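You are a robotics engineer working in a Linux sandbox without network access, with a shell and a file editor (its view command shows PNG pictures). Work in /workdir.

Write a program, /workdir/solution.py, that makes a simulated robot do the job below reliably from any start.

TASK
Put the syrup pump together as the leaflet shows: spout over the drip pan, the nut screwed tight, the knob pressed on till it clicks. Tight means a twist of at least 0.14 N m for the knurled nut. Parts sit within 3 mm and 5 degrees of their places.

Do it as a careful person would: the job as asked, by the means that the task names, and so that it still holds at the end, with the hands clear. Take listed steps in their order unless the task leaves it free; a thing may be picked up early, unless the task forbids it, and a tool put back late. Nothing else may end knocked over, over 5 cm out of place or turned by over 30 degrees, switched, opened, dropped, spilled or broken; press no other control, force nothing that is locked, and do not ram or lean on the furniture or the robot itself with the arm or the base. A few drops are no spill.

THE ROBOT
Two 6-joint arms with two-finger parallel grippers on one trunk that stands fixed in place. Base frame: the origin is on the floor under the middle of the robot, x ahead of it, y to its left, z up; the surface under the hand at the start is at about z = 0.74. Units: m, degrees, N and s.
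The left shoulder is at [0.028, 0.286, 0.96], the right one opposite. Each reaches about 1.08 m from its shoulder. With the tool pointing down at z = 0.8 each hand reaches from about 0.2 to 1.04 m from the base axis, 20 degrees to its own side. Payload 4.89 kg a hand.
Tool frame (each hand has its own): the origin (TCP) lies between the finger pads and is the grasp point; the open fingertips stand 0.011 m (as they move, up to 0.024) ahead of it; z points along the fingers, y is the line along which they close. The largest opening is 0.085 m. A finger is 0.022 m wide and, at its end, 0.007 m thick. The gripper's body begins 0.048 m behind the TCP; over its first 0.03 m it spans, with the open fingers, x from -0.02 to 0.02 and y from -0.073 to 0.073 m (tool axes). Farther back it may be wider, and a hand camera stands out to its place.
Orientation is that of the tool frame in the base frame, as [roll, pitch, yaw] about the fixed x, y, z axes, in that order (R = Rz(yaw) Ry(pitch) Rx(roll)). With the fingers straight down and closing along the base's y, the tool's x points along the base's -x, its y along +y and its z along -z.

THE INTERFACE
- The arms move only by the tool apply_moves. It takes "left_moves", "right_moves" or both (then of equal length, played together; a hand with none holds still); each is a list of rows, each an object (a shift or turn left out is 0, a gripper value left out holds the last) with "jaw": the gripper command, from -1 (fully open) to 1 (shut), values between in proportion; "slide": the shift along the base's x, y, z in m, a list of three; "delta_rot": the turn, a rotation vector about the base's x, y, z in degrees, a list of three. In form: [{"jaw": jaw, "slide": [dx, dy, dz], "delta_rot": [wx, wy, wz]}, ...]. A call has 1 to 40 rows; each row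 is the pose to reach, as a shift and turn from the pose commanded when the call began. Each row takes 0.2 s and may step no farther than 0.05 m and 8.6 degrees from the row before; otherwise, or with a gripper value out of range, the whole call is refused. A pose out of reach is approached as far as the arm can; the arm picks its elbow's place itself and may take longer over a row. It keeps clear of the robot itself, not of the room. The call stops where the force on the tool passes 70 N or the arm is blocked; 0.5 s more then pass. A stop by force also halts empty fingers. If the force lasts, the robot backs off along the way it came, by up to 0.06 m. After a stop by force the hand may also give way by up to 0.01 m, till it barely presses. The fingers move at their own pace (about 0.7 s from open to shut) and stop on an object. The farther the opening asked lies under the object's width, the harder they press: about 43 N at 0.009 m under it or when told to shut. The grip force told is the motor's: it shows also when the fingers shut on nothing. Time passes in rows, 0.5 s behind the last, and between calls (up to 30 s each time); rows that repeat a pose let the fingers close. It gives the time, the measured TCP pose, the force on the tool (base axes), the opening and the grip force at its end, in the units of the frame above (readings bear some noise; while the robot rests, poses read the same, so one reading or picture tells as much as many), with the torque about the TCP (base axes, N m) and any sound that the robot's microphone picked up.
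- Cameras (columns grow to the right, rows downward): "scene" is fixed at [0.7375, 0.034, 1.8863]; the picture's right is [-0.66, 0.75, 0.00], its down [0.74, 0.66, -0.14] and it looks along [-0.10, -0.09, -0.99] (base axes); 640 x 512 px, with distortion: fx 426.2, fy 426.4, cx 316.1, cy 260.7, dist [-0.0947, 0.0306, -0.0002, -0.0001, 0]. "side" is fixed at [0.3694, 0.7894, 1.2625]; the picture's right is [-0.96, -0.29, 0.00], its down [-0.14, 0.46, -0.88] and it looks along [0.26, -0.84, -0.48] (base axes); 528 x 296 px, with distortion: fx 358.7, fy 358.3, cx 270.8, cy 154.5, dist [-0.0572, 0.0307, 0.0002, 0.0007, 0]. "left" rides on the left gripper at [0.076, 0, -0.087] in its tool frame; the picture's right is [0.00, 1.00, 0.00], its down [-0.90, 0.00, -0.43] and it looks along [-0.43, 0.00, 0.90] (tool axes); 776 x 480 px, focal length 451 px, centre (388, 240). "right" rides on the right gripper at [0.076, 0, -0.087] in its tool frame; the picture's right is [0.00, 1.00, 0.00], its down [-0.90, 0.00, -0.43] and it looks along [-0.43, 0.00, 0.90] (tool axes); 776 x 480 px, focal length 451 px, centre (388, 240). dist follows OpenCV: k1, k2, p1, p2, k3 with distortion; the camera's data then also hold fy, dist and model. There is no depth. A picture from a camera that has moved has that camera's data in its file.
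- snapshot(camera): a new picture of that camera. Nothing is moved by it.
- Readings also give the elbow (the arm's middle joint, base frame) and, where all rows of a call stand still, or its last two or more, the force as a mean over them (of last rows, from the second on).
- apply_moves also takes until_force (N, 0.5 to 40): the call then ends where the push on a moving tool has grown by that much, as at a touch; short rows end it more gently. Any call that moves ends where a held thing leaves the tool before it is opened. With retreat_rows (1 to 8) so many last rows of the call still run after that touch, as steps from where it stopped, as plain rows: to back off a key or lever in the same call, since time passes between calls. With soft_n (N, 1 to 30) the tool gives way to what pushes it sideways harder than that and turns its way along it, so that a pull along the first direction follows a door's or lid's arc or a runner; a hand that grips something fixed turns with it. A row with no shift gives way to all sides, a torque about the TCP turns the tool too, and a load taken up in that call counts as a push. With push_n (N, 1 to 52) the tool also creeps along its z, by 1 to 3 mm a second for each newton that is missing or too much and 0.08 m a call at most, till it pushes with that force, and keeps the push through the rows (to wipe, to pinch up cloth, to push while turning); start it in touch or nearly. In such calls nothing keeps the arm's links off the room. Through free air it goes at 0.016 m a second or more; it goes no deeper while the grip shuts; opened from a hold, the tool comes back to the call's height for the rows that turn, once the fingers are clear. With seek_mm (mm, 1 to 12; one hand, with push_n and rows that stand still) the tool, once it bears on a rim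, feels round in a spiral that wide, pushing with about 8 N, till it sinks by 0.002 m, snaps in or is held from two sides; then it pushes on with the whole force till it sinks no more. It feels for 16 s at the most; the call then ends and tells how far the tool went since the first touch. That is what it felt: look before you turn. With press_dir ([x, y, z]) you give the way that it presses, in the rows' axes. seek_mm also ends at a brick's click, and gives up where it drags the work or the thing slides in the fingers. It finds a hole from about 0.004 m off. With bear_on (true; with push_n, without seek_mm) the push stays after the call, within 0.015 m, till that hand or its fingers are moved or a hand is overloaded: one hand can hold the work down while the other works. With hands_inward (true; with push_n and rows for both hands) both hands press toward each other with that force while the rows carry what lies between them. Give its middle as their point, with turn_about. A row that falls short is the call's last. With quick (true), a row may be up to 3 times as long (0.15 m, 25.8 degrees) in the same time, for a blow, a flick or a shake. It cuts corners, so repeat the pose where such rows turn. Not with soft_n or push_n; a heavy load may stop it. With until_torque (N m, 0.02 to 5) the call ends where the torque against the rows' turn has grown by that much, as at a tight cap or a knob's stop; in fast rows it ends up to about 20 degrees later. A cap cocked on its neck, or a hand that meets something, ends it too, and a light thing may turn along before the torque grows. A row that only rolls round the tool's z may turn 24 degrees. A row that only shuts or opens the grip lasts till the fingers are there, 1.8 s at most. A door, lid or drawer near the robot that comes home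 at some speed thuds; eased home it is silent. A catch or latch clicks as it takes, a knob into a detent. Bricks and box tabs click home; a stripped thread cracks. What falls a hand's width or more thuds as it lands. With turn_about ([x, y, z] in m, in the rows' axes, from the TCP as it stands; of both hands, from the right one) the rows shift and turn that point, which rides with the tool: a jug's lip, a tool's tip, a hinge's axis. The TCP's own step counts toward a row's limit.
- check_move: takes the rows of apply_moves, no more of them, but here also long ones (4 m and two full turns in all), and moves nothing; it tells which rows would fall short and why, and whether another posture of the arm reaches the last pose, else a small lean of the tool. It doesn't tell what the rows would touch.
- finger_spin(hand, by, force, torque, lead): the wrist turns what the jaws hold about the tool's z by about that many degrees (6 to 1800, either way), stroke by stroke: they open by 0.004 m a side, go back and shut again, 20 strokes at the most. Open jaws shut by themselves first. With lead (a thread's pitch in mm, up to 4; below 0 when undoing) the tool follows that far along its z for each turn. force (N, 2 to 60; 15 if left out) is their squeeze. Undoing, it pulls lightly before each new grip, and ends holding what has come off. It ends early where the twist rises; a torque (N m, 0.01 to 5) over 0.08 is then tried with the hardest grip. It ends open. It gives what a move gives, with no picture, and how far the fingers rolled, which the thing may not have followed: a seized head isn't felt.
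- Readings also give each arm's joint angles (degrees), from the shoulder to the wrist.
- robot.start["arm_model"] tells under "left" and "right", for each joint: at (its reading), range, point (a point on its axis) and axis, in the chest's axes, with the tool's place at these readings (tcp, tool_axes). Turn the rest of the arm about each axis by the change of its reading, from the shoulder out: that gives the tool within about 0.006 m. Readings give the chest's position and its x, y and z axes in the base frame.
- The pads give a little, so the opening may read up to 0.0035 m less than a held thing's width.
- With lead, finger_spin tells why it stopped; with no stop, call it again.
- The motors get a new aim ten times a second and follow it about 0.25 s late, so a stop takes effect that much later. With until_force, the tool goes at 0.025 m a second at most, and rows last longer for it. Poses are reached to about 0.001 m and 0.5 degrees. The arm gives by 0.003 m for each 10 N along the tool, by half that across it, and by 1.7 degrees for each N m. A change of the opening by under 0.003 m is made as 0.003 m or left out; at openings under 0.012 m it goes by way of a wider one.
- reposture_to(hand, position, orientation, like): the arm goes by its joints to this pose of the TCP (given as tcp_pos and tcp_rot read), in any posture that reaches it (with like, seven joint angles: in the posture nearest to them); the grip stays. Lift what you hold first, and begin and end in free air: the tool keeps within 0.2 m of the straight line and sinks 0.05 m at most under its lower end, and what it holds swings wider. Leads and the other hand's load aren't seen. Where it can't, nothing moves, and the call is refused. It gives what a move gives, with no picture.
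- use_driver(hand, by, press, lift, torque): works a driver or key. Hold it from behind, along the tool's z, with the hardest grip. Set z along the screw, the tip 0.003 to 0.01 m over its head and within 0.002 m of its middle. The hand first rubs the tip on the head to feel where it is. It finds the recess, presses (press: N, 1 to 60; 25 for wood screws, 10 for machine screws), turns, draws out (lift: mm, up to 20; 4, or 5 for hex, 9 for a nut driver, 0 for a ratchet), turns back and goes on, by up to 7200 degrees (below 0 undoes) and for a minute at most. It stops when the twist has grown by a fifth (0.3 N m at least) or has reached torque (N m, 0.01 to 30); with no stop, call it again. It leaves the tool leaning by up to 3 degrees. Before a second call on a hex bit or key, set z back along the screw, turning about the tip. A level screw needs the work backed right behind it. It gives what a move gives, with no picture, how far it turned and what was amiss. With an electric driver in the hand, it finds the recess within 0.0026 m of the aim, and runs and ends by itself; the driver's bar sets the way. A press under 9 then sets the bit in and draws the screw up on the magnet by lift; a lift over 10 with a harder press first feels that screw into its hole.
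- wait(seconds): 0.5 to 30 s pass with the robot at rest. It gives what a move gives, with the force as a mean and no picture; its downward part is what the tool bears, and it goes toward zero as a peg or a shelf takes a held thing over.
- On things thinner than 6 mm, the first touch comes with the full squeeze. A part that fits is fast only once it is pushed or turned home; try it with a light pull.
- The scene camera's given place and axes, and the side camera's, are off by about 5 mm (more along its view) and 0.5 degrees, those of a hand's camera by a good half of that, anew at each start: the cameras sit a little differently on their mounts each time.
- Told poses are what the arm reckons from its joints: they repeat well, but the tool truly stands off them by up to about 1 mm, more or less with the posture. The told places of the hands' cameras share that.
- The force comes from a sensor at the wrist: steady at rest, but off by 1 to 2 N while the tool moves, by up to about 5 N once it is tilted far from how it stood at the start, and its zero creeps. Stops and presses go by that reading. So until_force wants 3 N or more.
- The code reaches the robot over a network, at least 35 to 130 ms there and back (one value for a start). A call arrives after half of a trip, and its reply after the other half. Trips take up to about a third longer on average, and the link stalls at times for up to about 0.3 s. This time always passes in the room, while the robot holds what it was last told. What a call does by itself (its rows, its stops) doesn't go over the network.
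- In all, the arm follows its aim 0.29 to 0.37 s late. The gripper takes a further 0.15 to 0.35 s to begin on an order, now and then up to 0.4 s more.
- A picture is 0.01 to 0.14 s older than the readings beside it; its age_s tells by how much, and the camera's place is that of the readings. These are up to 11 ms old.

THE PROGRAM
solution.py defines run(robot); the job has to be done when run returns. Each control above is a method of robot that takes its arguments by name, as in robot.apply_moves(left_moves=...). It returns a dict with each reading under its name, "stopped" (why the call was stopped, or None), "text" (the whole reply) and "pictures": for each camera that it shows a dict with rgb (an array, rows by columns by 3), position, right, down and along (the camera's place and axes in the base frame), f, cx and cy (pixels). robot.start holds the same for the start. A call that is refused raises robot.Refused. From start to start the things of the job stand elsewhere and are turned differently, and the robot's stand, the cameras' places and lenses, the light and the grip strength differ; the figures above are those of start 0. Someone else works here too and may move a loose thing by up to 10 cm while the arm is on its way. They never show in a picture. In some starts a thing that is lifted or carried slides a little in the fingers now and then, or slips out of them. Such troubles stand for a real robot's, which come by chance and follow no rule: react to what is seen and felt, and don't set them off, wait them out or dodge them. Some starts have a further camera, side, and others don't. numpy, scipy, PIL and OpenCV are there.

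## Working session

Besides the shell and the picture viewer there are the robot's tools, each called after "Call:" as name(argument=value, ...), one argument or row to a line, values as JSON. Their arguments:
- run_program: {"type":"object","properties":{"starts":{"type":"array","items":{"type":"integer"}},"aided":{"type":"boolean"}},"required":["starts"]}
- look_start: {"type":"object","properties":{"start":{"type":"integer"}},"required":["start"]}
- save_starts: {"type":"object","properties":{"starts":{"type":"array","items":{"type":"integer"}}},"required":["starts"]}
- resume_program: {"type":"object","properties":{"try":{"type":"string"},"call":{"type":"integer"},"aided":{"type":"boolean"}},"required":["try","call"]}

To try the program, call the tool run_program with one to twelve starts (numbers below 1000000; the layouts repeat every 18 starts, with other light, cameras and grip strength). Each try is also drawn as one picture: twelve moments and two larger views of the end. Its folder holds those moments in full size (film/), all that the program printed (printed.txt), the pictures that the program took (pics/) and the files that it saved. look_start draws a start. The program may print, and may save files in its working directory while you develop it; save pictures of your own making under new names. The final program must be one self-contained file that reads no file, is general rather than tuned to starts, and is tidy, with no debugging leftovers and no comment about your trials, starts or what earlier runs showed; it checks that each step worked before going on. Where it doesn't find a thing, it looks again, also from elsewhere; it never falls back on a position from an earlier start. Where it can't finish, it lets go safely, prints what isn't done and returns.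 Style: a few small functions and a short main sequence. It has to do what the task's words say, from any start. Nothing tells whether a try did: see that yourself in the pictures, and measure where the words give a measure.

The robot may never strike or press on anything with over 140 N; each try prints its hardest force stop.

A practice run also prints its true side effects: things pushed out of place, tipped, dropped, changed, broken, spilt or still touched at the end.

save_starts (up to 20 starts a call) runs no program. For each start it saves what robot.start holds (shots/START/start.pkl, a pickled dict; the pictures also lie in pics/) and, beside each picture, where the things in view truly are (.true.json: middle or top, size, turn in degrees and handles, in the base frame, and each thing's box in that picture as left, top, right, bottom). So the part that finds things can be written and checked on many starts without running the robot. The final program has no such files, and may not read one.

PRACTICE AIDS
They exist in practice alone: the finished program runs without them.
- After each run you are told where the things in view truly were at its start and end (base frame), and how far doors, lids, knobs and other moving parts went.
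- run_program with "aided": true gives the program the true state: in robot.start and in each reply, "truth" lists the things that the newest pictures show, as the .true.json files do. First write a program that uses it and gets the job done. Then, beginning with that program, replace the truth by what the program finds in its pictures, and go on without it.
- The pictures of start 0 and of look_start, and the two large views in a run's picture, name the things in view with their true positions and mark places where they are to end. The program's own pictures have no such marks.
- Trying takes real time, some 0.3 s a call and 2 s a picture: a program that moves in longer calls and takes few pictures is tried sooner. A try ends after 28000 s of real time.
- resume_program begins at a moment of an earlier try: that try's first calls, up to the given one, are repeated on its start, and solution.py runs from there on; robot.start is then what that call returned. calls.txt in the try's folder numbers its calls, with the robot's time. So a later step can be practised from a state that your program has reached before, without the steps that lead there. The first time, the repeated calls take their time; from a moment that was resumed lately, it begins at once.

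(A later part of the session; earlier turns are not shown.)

View /workdir/pics/a.png

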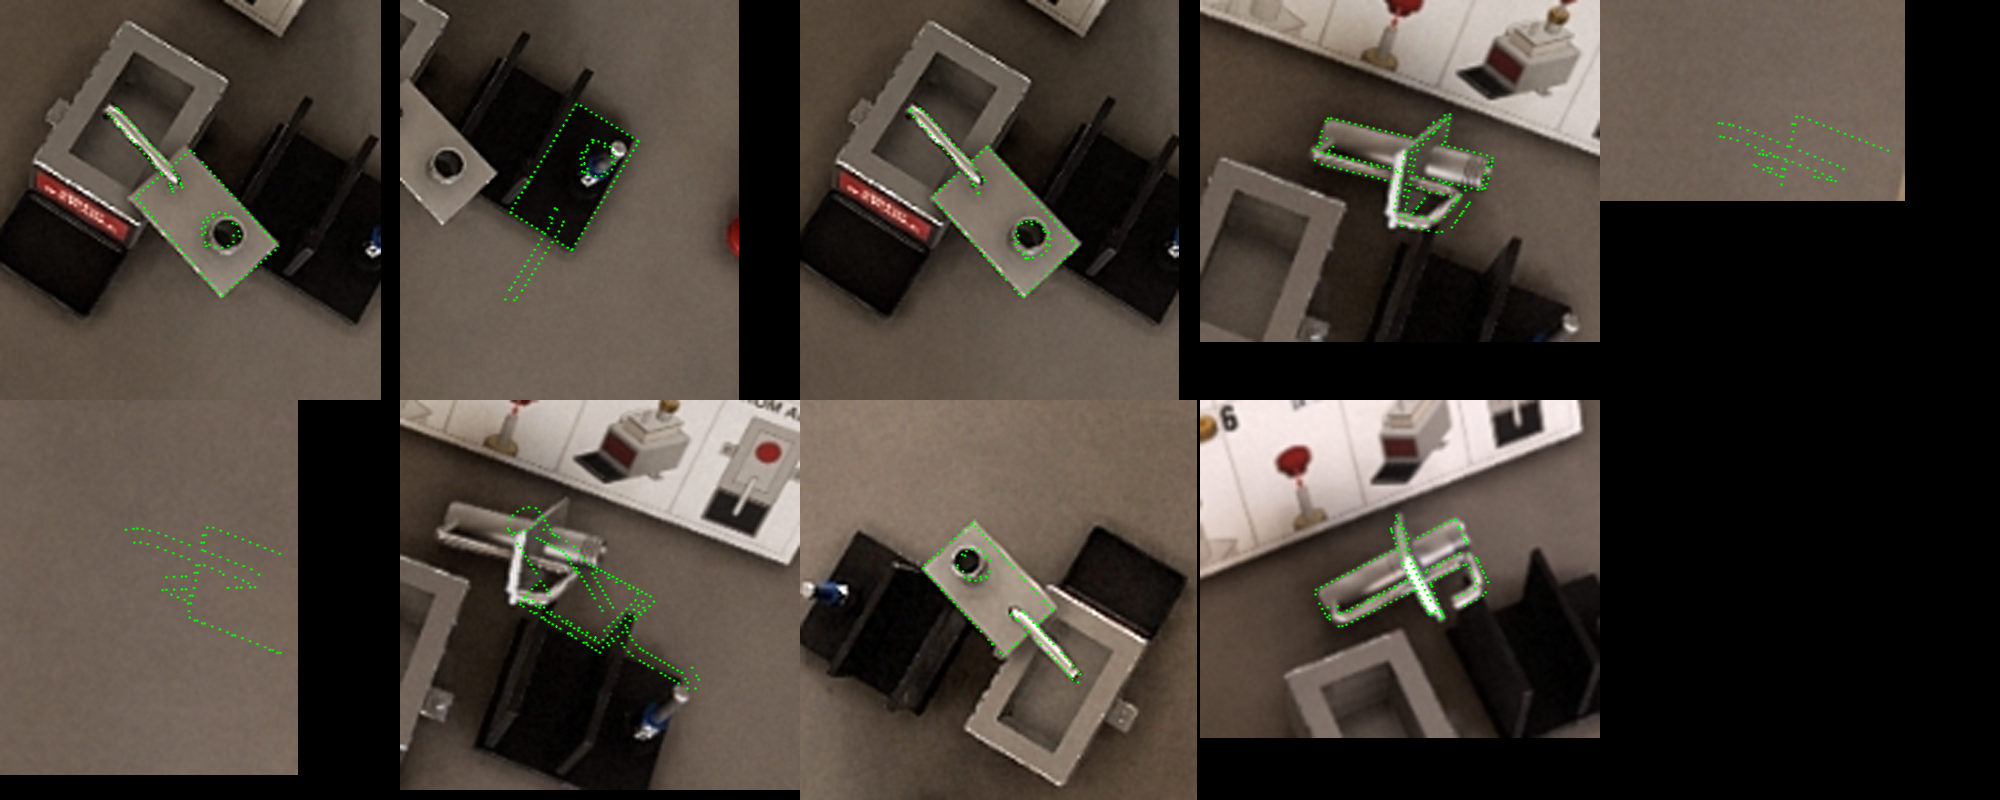

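```bash
cd /workdir && ls -la . src dev runs && cat src/p1_geo.py
```

```text
.:
total 68
drwxr-xr-x  8 agent agent  4096 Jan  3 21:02 .
drwxr-xr-x 22 root  root   4096 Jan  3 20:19 ..
drwxr-xr-x  2 agent agent  4096 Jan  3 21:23 dev
drwxr-xr-x  2 agent agent  4096 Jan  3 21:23 pics
drwxr-xr-x 26 agent agent  4096 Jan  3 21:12 runs
drwxr-xr-x 20 agent agent  4096 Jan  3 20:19 shots
-rw-r--r--  1 agent agent 30236 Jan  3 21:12 solution.py
drwxr-xr-x  2 agent agent  4096 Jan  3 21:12 src
drwxr-xr-x  3 agent agent  4096 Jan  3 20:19 start0

dev:
total 51468
drwxr-xr-x 2 agent agent     4096 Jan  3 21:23 .
drwxr-xr-x 8 agent agent     4096 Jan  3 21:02 ..
-rw-r--r-- 1 agent agent     2780 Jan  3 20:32 ba.py
-rw-r--r-- 1 agent agent     1769 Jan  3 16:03 base.py
-rw-r--r-- 1 agent agent     1635 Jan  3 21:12 collect.py
-rw-r--r-- 1 agent agent     1023 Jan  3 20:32 fit1.py
-rw-r--r-- 1 agent agent     2376 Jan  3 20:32 fit2.py
-rw-r--r-- 1 agent agent     1806 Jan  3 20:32 fit3.py
-rw-r--r-- 1 agent agent     3416 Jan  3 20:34 fit4.py
-rw-r--r-- 1 agent agent     4313 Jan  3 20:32 geo.py
-rw-r--r-- 1 agent agent     1091 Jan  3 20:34 kin.py
-rw-r--r-- 1 agent agent     1823 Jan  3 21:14 lib.py
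-rw-r--r-- 1 agent agent     1213 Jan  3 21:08 logwrap.py
-rw-r--r-- 1 agent agent     2307 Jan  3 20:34 mech.py
-rw-r--r-- 1 agent agent      580 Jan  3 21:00 montage.py
-rw-r--r-- 1 agent agent      935 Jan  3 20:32 par.pkl
-rw-r--r-- 1 agent agent      326 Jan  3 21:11 sheet.py
-rw-r--r-- 1 agent agent     1466 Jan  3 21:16 th0.pkl
-rw-r--r-- 1 agent agent     1466 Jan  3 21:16 th1.pkl
-rw-r--r-- 1 agent agent     1466 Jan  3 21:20 th10.pkl
-rw-r--r-- 1 agent agent     1466 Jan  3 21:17 th12.pkl
-rw-r--r-- 1 agent agent     1466 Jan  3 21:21 th14.pkl
-rw-r--r-- 1 agent agent     1466 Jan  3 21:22 th15.pkl
-rw-r--r-- 1 agent agent     1466 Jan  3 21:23 th17.pkl
-rw-r--r-- 1 agent agent     1466 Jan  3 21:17 th2.pkl
-rw-r--r-- 1 agent agent     1466 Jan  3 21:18 th3.pkl
-rw-r--r-- 1 agent agent     1466 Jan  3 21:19 th4.pkl
-rw-r--r-- 1 agent agent     1466 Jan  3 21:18 th5.pkl
-rw-r--r-- 1 agent agent     1466 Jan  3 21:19 th6.pkl
-rw-r--r-- 1 agent agent     1466 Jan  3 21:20 th8.pkl
-rw-r--r-- 1 agent agent     1466 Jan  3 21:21 th9.pkl
-rw-r--r-- 1 agent agent      649 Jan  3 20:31 util.py
-rw-r--r-- 1 agent agent 24591950 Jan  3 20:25 views0.pkl
-rw-r--r-- 1 agent agent 15798177 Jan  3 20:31 views1.pkl
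-rw-r--r-- 1 agent agent  5012288 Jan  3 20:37 views2.pkl
-rw-r--r-- 1 agent agent  3478252 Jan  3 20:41 views3.pkl
-rw-r--r-- 1 agent agent  1023017 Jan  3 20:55 views4.pkl
-rw-r--r-- 1 agent agent   441220 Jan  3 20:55 views5.pkl
-rw-r--r-- 1 agent agent  2214657 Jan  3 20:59 views6.pkl

runs:
total 104
drwxr-xr-x 26 agent agent 4096 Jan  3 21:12 .
drwxr-xr-x  8 agent agent 4096 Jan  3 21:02 ..
drwxr-xr-x  3 agent agent 4096 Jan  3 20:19 002_start15
drwxr-xr-x  2 agent agent 4096 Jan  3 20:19 003_start0
drwxr-xr-x  4 agent agent 4096 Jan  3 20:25 004_start0
drwxr-xr-x  3 agent agent 4096 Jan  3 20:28 005_start0
drwxr-xr-x  4 agent agent 4096 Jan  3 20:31 006_start0
drwxr-xr-x  4 agent agent 4096 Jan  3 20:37 007_start0
drwxr-xr-x  4 agent agent 4096 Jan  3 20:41 008_start0
drwxr-xr-x  4 agent agent 4096 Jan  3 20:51 009_start0
drwxr-xr-x  4 agent agent 4096 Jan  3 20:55 010_start0
drwxr-xr-x  4 agent agent 4096 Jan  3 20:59 011_start0
drwxr-xr-x  4 agent agent 4096 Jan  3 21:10 012_start19
drwxr-xr-x  4 agent agent 4096 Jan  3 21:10 012_start30
drwxr-xr-x  4 agent agent 4096 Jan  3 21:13 013_start18
drwxr-xr-x  4 agent agent 4096 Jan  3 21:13 013_start20
drwxr-xr-x  4 agent agent 4096 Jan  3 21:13 013_start21
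drwxr-xr-x  4 agent agent 4096 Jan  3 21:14 013_start22
drwxr-xr-x  4 agent agent 4096 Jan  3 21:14 013_start23
drwxr-xr-x  4 agent agent 4096 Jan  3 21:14 013_start24
drwxr-xr-x  4 agent agent 4096 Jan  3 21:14 013_start26
drwxr-xr-x  4 agent agent 4096 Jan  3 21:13 013_start27
drwxr-xr-x  4 agent agent 4096 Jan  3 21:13 013_start28
drwxr-xr-x  4 agent agent 4096 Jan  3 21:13 013_start32
drwxr-xr-x  4 agent agent 4096 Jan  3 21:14 013_start33
drwxr-xr-x  4 agent agent 4096 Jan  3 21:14 013_start35

src:
total 44
drwxr-xr-x 2 agent agent  4096 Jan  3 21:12 .
drwxr-xr-x 8 agent agent  4096 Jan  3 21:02 ..
-rw-r--r-- 1 agent agent  8148 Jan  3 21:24 p1_geo.py
-rw-r--r-- 1 agent agent 13531 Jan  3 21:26 p2_see.py
-rw-r--r-- 1 agent agent  8408 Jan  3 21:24 p3_arm.py
"""Puts the syrup pump together: jar, pump body, plunger, nut and knob, in the leaflet's order.

Things are found by laying models of them over the pictures. Poses are 4 x 4 matrices in the
base frame, in metres and degrees; the models' measures are written in millimetres.
"""
from collections import namedtuple
from functools import lru_cache
from itertools import islice, product

import cv2
import numpy as np
from numpy.lib.stride_tricks import sliding_window_view
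from numpy.linalg import inv, norm
from scipy.spatial.transform import Rotation

MM = 0.001
TABLE = 0.74
X, Y, Z = np.eye(3)
PLAIN, BRIGHT, BLACK, RED, GOLD, BLUE = range(-1, 5)


# ---------------------------------------------------------------- geometry

def frame(at=(0, 0, 0), turn=(0, 0, 0)):
    pose = np.eye(4)
    pose[:3, :3], pose[:3, 3] = cv2.Rodrigues(np.radians(turn, dtype=float))[0], at
    return pose


def put(pose, points):
    return points @ pose[:3, :3].T + pose[:3, 3]


def raised(pose, height):
    return frame(Z * height) @ pose


def unit(vectors):
    return vectors / (norm(vectors, axis=-1, keepdims=True) + 1e-12)


def turn_of(pose):
    return Rotation.from_matrix(pose[:3, :3]).as_rotvec(degrees=True)


def line(a, b, radius=0, step=2.5):
    """Samples of an edge: point, direction and, for a cylinder's side, its signed radius."""
    count = int(norm(b - a) / step) + 1
    points = a + np.outer(np.arange(count) + 0.5, b - a) / count
    return np.c_[points, np.tile([*unit(b - a), radius], (count, 1))]


def ring(radius, z, step=2.5):
    angle = np.linspace(0, 2 * np.pi, int(6.3 * radius / step) + 2, endpoint=False)
    cos, sin, zero = np.cos(angle), np.sin(angle), 0 * angle
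    return np.c_[cos * radius, sin * radius, zero + z, -sin, cos, zero, zero]


def corners(half):
    return np.array([(-1, -1, 1), (1, -1, 1), (1, 1, 1), (-1, 1, 1)]) * half


def rim(points, step=2.5):
    return np.vstack([line(points[i - 1], points[i], 0, step) for i in range(4)])


Solid = namedtuple("Solid", "pose half round bore colour edges skin")


def box(x, y, z, colour=PLAIN, bore=(0, 0, 0), lean=0, bevel=0, step=10):
    """A box from its widths or ranges; the bore (width, length, depth) is cut into its top."""
    low, high = np.array([(-s / 2, s / 2) if np.isscalar(s) else s for s in (x, y, z)]).T
    half = abs(high - low) / 2
    top, foot = corners(half - Z * bevel), corners(half * (1, 1, -1))
    edges = [rim(top), rim(foot), *map(line, top, foot)]
    if bore[2]:
        edges.append(rim(corners((bore[0] / 2, bore[1] / 2, half[2]))))
    grid = np.array(list(product(*[np.linspace(-1, 1, int(2 * h / step) + 2) for h in half])))
    skin = grid[abs(grid).max(1) == 1] * half
    skin = skin[(skin[:, 2] < half[2]) | (2 * abs(skin) >= bore)[:, :2].any(1)]
    pose = frame(turn=X * lean) @ frame((low + high) / 2 * MM)
    return Solid(pose, half, False, bore, colour, np.vstack(edges), skin)


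def rod(a, b, diameter, colour=PLAIN, bore=(0, 0), rims=(-1, 1), step=8):
    """A cylinder between two points or heights; the bore (diameter, depth) is at its end."""
    a, b = [Z * end if np.isscalar(end) else np.array(end) for end in (a, b)]
    radius, half = diameter / 2, norm(b - a) / 2
    edges = [line(-Z * half, Z * half, side * radius) for side in (-1, 1)]
    edges += [ring(radius, end * half) for end in rims]
    if bore[1]:
        edges.append(ring(bore[0] / 2, half))
    skin = [ring(radius, z, step) for z in np.linspace(-half, half, int(2 * half / step) + 2)]
    skin += [ring((radius + bore[0] / 2) / 2, z, step) for z in (-half, half)]
    pose = frame((a + b) / 2 * MM, X * np.degrees(np.arctan2((a - b)[1], (b - a)[2])))
    return Solid(pose, (radius, radius, half), True, (bore[0], *bore), colour,
                 np.vstack(edges), np.vstack(skin)[:, :3])


def tube(bends, diameter, colour):
    return [rod((0, *a), (0, *b), diameter, colour, rims=()) for a, b in zip(bends, bends[1:])]


class Shape:
    """A rigid model made of boxes and cylinders, for seeing a thing and for keeping off it."""

    def __init__(self, *solids):
        self.back = inv([s.pose for s in solids])
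        self.half = np.array([s.half for s in solids])[:, None] * MM
        self.round = np.array([s.round for s in solids])[:, None]
        self.bore = np.array([s.bore for s in solids])[:, None] * MM * (0.5, 0.5, 1)
        self.edges = np.vstack([np.c_[put(s.pose, s.edges[:, :3] * MM), s.edges[:, 3:6]
                                      @ s.pose[:3, :3].T, s.edges[:, 6] * MM] for s in solids])
        self.skin = np.vstack([put(s.pose, s.skin * MM) for s in solids])
        self.colours = np.concatenate([[s.colour] * len(s.skin) for s in solids])
        self.middle = (self.skin.min(0) + self.skin.max(0)) / 2
        self.radius = norm(self.skin - self.middle, axis=1).max()

    def local(self, points):
        return points @ self.back[:, :3, :3].transpose(0, 2, 1) + self.back[:, None, :3, 3]

    def gap(self, points):
        """The least distance from the points to the surface, below zero inside."""
        local = self.local(points)
        over = abs(local) - self.half
        over[..., 0] = np.where(self.round, norm(local[..., :2], axis=2) - self.half[..., 0],
                                over[..., 0])
        over[..., 1] = np.where(self.round, -1, over[..., 1])
        return (norm(np.maximum(over, 0), axis=2) + np.minimum(over.max(2), 0)).min(initial=1)

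    def span(self, start, ray, half):
        """Where rays enter and leave each solid."""
        first, second = (-half - start) / ray, (half - start) / ray
        a, b = (ray[..., :2] ** 2).sum(2), (start * ray)[..., :2].sum(2)
        c = (start[..., :2] ** 2).sum(2) - half[..., 0] ** 2
        root = np.where(self.round, np.sqrt(np.maximum(b * b - a * c, 0)), np.inf)
        return (np.maximum(np.minimum(first, second).max(2), (-b - root) / a),
                np.minimum(np.maximum(first, second).min(2), (-b + root) / a))

    def hides(self, points, eye, margin=-0.2 * MM):
        start = self.local(points)
        ray = self.local(eye[None]) - start + 1e-12
        enter, leave = np.clip(self.span(start, ray, self.half + margin), 0, 1)
        opens, closes = self.span(start - self.half * Z, ray, self.bore - margin)
        return ((leave > enter) & ((enter < opens) | (leave > closes))).any(0)

    def outline(self, eye, most=600):
        """Points and directions of the edges that show from the eye."""
        edges = self.edges[::len(self.edges) // most + 1]
        points, along, radius = edges[:, :3], edges[:, 3:6], edges[:, 6:]
        across = np.cross(along, eye - points)
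        lean = np.minimum(abs(radius) / (norm(across, axis=1, keepdims=True) + 1e-9), 1)
        points = (points + radius * unit(across) * np.sqrt(1 - lean ** 2)
                  + abs(radius) * lean * np.cross(unit(across), along))
        shown = ~self.hides(points, eye)
        return points[shown], along[shown]


SHAPES = {
    "leaflet": Shape(box(420, (-1, 0), (0, 305), BRIGHT, lean=30, step=40)),
    "housing": Shape(box(98.8, 143, (0, 90), bore=(57.2, 101.2, 70), bevel=2.4),
                     box(95, (74, 141), (0, 9.6), BLACK)),
    "stand": Shape(box(140, 120, (0, 8), BLACK), box((-65, -57), 108, (8, 100), BLACK),
                   box((-10, -2), 108, (8, 100), BLACK)),
    "jar": Shape(box(56, 100, (0, 100), BRIGHT, bore=(50, 94, 97))),
    "body": Shape(box(58.4, 103.3, (0, 3)), box(48, 92, (-6, 0)),
                  rod((0, -20, -84.4), (0, -20, 44.7), 26.8, BRIGHT, bore=(22, 65)),
                  *tube([(-7, -75.7), (28, -75.7), (34, -69.7), (34, 36.2), (40, 42.2),
                         (101.6, 42.2), (107.6, 36.2), (107.6, 20)], 8, BRIGHT)),
    "plunger": Shape(rod(0, 10, 20.5, BLUE), rod(10, 54.2, 17, rims=()),
                     rod(54.2, 57.6, 19.4, BLUE), rod(57.6, 113.5, 12),
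                     rod(113.5, 115, 9, rims=[1])),
    "nut": Shape(rod(0, 16.5, 37.5, GOLD, rims=[-1]), rod(16.5, 18, 35.2, GOLD, (12.7, 2), [1])),
    "knob": Shape(rod(13, 0, 23, RED, bore=(12.5, 12)), rod(13, 22, 39.3, RED),
                  rod(22, 27, 22, RED, rims=())),
}
```

```bash
cd /workdir && cat src/p2_see.py
```

```text
# ---------------------------------------------------------------- seeing

WORKTOP = np.array([(x, y, TABLE) for x in np.arange(0.22, 1.15, 0.01)
                    for y in np.arange(-0.78, 0.78, 0.01)])
Match = namedtuple("Match", "score share colour pose")


class View:
    """One picture with its camera's pose and the shapes known to stand in front."""

    def __init__(self, picture, mount=np.eye(4)):
        self.rgb, self.screens = picture["rgb"], []
        self.pose = np.eye(4)
        self.pose[:3] = np.transpose([picture[k] for k in ("right", "down", "along", "position")])
        self.pose = self.pose @ mount
        self.focal = np.array([picture["f"], picture.get("fy", picture["f"])])
        self.centre = np.array([picture["cx"], picture["cy"]]) - 0.5
        self.bend = picture.get("dist", (0, 0))[:2]
        self.tone = cv2.GaussianBlur(np.log(self.rgb.astype(np.float32) + 40), (0, 0), 0.7)
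        middle = WORKTOP[(norm(WORKTOP - WORKTOP.mean(0), axis=1) < 0.5) & self.shows(WORKTOP)]
        samples = np.vstack([self.sample(self.tone, middle), *self.tone[::60, ::60]])
        self.tint = self.tone - np.median(samples, axis=0)
        red, green, blue = self.tint.transpose(2, 0, 1)
        warm, yellow = red - green, green - blue
        shades = [np.minimum(green, blue) - 0.15, -0.45 - np.maximum(red, blue),
                  warm - np.maximum(yellow, 0) - 0.2, yellow - 0.2, blue - red - 0.2]
        self.trust = np.ones_like(red)
        self.colours = np.clip(np.array(shades) / 0.15, 0, 1)

    def pixels(self, points):
        seen = put(inv(self.pose), points)
        flat = seen[..., :2] / np.maximum(seen[..., 2:], MM)
        r2 = np.minimum((flat ** 2).sum(-1, keepdims=True), 2)
        return flat * (1 + self.bend[0] * r2 + self.bend[1] * r2 ** 2) * self.focal + self.centre

    def point(self, pixel, height):
        flat = bent = (pixel - self.centre) / self.focal
        for _ in range(8):
            flat = bent / (1 + self.bend[0] * (flat @ flat) + self.bend[1] * (flat @ flat) ** 2)
        ray = self.pose[:3, :3] @ [*flat, 1]
        return self.pose[:3, 3] + ray * (height - self.pose[2, 3]) / ray[2]

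    def sample(self, image, points):
        columns, rows = self.pixels(points).round().astype(int).T
        return image[rows.clip(0, image.shape[0] - 1), columns.clip(0, image.shape[1] - 1)]

    def table(self):
        """The part of the picture that the table takes up, with all that stands on it."""
        red, green, blue = cv2.blur(self.tint, (5, 5)).transpose(2, 0, 1)
        bare = np.uint8((abs(green) < 0.25) & (abs(red - blue) < 0.07))
        bare = cv2.morphologyEx(bare, cv2.MORPH_OPEN, np.ones((9, 9)))
        _, labels, sizes, _ = cv2.connectedComponentsWithStats(bare)
        hull = cv2.convexHull(cv2.findNonZero(np.uint8(labels == np.argmax([0, *sizes[1:, 4]]))))
        return cv2.erode(cv2.fillConvexPoly(0 * bare, hull, 1), np.ones((7, 7)))

    def beside(self, shape, pose):
        """The part of the picture that a thing leaves free."""
        hull = cv2.convexHull(np.int32(self.pixels(put(pose, shape.skin))))
        free = cv2.fillConvexPoly(np.ones(self.rgb.shape[:2], np.float32), hull, 0)
        return cv2.erode(free, np.ones((7, 7)))

    def shows(self, points, screens=()):
        pixels = self.pixels(points)
        shown = ((pixels > 3) & (pixels + 4 < self.rgb.shape[1::-1])).all(1)
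        for shape, pose, margin in [*self.screens, *screens]:
            shown &= ~shape.hides(put(inv(pose), points), put(inv(pose), self.pose[:3, 3]), margin)
        return shown

    def outline(self, shape, pose, screens=(), most=600):
        """The edges in view: their model points, pixels and normals in the picture."""
        eye = put(inv(pose), self.pose[:3, 3])
        points, along = shape.outline(eye, most)
        pixels, ahead = self.pixels(put(pose, np.array([points, points + along * 1e-4])))
        cells = np.round(pixels / max(2, 1.5 * MM * self.focal[0] / norm(eye))) @ (1, 10000)
        kept = np.unique(cells, return_index=True)[1]
        kept = kept[self.shows(put(pose, points[kept]), screens)]
        return points[kept], pixels[kept], unit(ahead - pixels)[kept, ::-1] * (1, -1)

    def patches(self, shape, pose, screens=(), most=100):
        """The coloured surface in view: its pixels and the colours expected there."""
        chosen = np.flatnonzero(shape.colours != PLAIN)
        chosen = chosen[::len(chosen) // most + 1]
        points = shape.skin[chosen]
        shown = ~shape.hides(points, put(inv(pose), self.pose[:3, 3]))
        shown &= self.shows(put(pose, points), screens)
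        return self.pixels(put(pose, points[shown])), shape.colours[chosen][shown]

    def edges_near(self, pixels, normals, reach):
        """How far along each normal the picture has an edge, and how clear that edge is."""
        steps = np.arange(-int(2 * reach) - 2, int(2 * reach) + 3)
        across = pixels[:, None] + normals[:, None] * steps[:, None]
        along = normals[:, None, ::-1] * (1, -1)
        tones = sum(cv2.remap(self.tone, np.float32(across + k * along), None, cv2.INTER_LINEAR,
                              borderMode=cv2.BORDER_REPLICATE) for k in (-1.5, 0, 1.5)) / 3
        slope = norm(tones[:, 2:] - tones[:, :-2], axis=2)
        a, b, c = slope[:, :-2], slope[:, 1:-1], slope[:, 2:]
        offset = steps[2:-2] + np.clip((a - c) / 2 / np.minimum(a - 2 * b + c, -1e-6), -0.5, 0.5)
        weight = (b >= np.maximum(a, c)) * b * b / (b * b + 0.01)
        weight = weight * np.exp(-0.5 * (offset / reach) ** 2)
        best = np.arange(len(pixels)), weight.argmax(1)
        return offset[best], weight[best]

    def maps(self, scale):
        """Shrunk maps of the five colours and of the edges in eight directions."""
        def shrunk(image):
            return cv2.resize(image, None, fx=scale, fy=scale, interpolation=cv2.INTER_AREA)
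        rows, columns = np.gradient(shrunk(self.tone), axis=(0, 1))
        power = (rows ** 2 + columns ** 2).sum(2) + 1e-9
        edges = [(((np.cos(a) * columns + np.sin(a) * rows) ** 2).sum(2) / power) ** 3
                 * power / (power + 0.01) for a in np.arange(8) * np.pi / 8]
        edges = edges - np.mean(edges, axis=0) / 2
        return np.float32([*map(shrunk, self.colours), *edges]) * shrunk(self.trust)


def fit(views, shape, guess, slack, reaches, screens=(), axes=np.eye(4), start=np.zeros(6)):
    """Draws a pose onto the edges in the views.

    slack: how far the guess may be off, in mm along and in degrees about the given axes.
    reaches: how many pixels away edges are sought, round by round.
    """
    centred = frame(shape.middle, turn_of(inv(guess) @ axes))

    def posed(away):
        return guess @ centred @ frame((away * slack)[:3] * MM, (away * slack)[3:]) @ inv(centred)

    away = start
    for reach in reaches:
        pose, nudged = posed(away), [posed(away + nudge) for nudge in np.eye(6) / 100]
        normal, pull = np.eye(6), -away
        for view in views:
            points, pixels, normals = view.outline(shape, pose, screens)
            if len(points):
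                offset, weight = view.edges_near(pixels, normals, reach)
                weight = weight / (1 + (2 * offset / reach) ** 2) / (3 * reach)
                slopes = (([view.pixels(put(p, points)) for p in nudged] - pixels) * normals).sum(2) * 100
                normal, pull = normal + slopes * weight @ slopes.T, pull + slopes @ (weight * offset)
        away = away + np.linalg.solve(normal + np.eye(6), pull)
    return judge(views, shape, posed(away), screens, away @ away)


def judge(views, shape, pose, screens=(), doubt=0):
    """How well the views bear a pose out: by all that it explains, and by its share of edges."""
    edges, trust, colours = [0.0] * 10, [1.0] * 10, [0.0]
    for view in views:
        points, pixels, normals = view.outline(shape, pose, screens)
        if len(points):
            edges.extend(view.edges_near(pixels, normals, 1.2)[1])
            trust.extend(view.sample(view.trust, put(pose, points)))
        pixels, expected = view.patches(shape, pose, screens)
        columns, rows = pixels.round().astype(int).T
        colours.extend(view.colours[expected, rows, columns])
    score = np.mean(np.multiply(edges, trust)) + np.mean(colours) / 5 - 0.3 - doubt / 300
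    return Match(score * len(edges) ** 0.5, np.mean(edges), np.mean(colours), pose)


def best_of(matches):
    return max(matches, key=lambda match: match.score)


def refit(views, shape, guess, slack, screens=(), axes=np.eye(4)):
    """The best of several fits that start round the guess."""
    starts = [np.zeros(6), *np.random.default_rng(0).normal(size=(15, 6))]
    return best_of(fit(views, shape, guess, slack, (8, 6, 4, 3, 2, 1.5, 1, 1), screens, axes, start)
                   for start in starts)


def resting(shape, turn, spot):
    pose = frame(spot - put(turn, shape.middle)) @ turn
    return raised(pose, TABLE - put(pose, shape.skin)[:, 2].min())


def search(view, shape, spot, tried, radius):
    """Slides the shape, turned each way, round a spot in the picture; the best poses first."""
    pixel = norm(spot - view.pose[:3, 3]) / view.focal[0]
    scale = min(1.0, pixel / (shape.radius / 25))
    reach = int(radius / pixel * scale)
    maps = np.pad(view.maps(scale), [(0, 0), (reach, reach + 2), (reach, reach + 2)])
    windows, found = sliding_window_view(maps, (2 * reach + 1,) * 2, (1, 2)), []
    for pose in (resting(shape, turn, spot) for turn in tried):
        _, pixels, normals = view.outline(shape, pose, most=250)
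        ways = np.round(np.arctan2(normals[:, 1], normals[:, 0]) * 8 / np.pi).astype(int) % 8
        score = 0
        for at, channels, weight in ((pixels, 5 + ways, 1), (*view.patches(shape, pose), 0.3)):
            columns, rows = ((at + 0.5) * scale).astype(int).T
            score = score + windows[channels, rows, columns].sum(0) * weight / (len(at) + 20)
        middle = put(pose, shape.middle)
        peak = np.array(np.unravel_index(score.argmax(), score.shape))[::-1] - reach
        place = view.point(view.pixels(middle) + peak / scale, middle[2])
        found.append((score.max(), frame(place - middle) @ pose))
    return [pose for _, pose in sorted(found, key=lambda f: -f[0])]


def turns(headings, tilts=(0,), spins=(0,)):
    return [frame(turn=Z * heading) @ frame(turn=Y * tilt) @ frame(turn=Z * spin)
            for heading, tilt, spin in product(headings, tilts, spins) if tilt % 180 or not spin]


ANY_TURN = [turn for tilt in range(0, 181, 15) for turn in turns(
    range(0, 360, 15), [tilt], np.arange(0, 360, 360 / (1 + round(23 * np.sin(np.radians(tilt))))))]
LEVEL, LOOSE = (10, 10, 1, 0.2, 0.2, 5), (8, 8, 8, 8, 8, 8)
Look = namedtuple("Look", "colour slack turns")
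LOOKS = {
    "leaflet": Look(BRIGHT, LEVEL, turns(range(54, 127, 3))),
    "housing": Look(BLACK, (10, 10, 1, 0.02, 0.02, 5), turns(range(45, 136, 5))),
    "stand": Look(BLACK, LEVEL, turns(range(0, 360, 6))),
    "jar": Look(BRIGHT, LEVEL, turns(range(0, 360, 8), (0, 90, 180), (0, 90))),
    "body": Look(BRIGHT, LOOSE, turns(range(0, 360, 10), (0, 79), (0, 180))),
    "plunger": Look(BLUE, LOOSE, turns(range(0, 360, 10), (3, 93))),
    "nut": Look(GOLD, LEVEL, turns([0], (0, 180)) + turns(range(0, 360, 20), [90])),
    "knob": Look(RED, LEVEL, turns([0], (0, 180)) + turns(range(0, 360, 20), [58])),
}


def without(things, *names):
    return {name: pose for name, pose in things.items() if name not in names}


def screens_of(things):
    return [(SHAPES[name], pose, -MM) for name, pose in things.items()]


def gap(points, things, radius=0):
    """The room between balls round the points and the things."""
    least = 1
    for name, pose in things.items():
        shape, local = SHAPES[name], put(inv(pose), points)
        near = norm(local - shape.middle, axis=1) < shape.radius + radius + 0.05
        least = min(least, shape.gap(local[near]) - radius)
    return least


def spots(view, name, things):
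    """The places on the table that have most of a thing's colour, other things left aside."""
    shape, level = SHAPES[name], WORKTOP + Z * max(SHAPES[name].middle[2], 0.02)
    colour = view.colours[LOOKS[name].colour] * view.table()
    for other, pose in things.items():
        if other in ("leaflet", "housing") or LOOKS[other].colour == LOOKS[name].colour:
            colour *= view.beside(SHAPES[other], pose)
    size = shape.radius * view.focal[0] / (view.pose[2, 3] - TABLE)
    amount = view.sample(cv2.GaussianBlur(colour, (0, 0), size / 4), level) * view.shows(level)
    found = []
    while len(found) < 4 and amount.max() > 0.002:
        found.append(level[amount.argmax()])
        amount[norm(level - found[-1], axis=1) < min(shape.radius, 0.1) + 0.02] = 0
    return found


def identify(views, name, spot, things, tried, radius, reaches, count):
    """The best match for a thing near a spot, among poses that the other things leave room for."""
    shape, matches = SHAPES[name], [Match(0, 0, 0, frame(spot))]
    for view in views:
        if "leaflet" in things:
            view.trust = 0.5 + view.beside(SHAPES["leaflet"], things["leaflet"]) / 2
        rough = (pose for pose in search(view, shape, spot, tried, radius)
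                 if gap(put(pose, shape.skin), things) > -0.02)
        matches += [fit(views, shape, pose, LOOKS[name].slack, reaches, screens_of(things))
                    for pose in islice(rough, count)]
    return best_of(matches)
```

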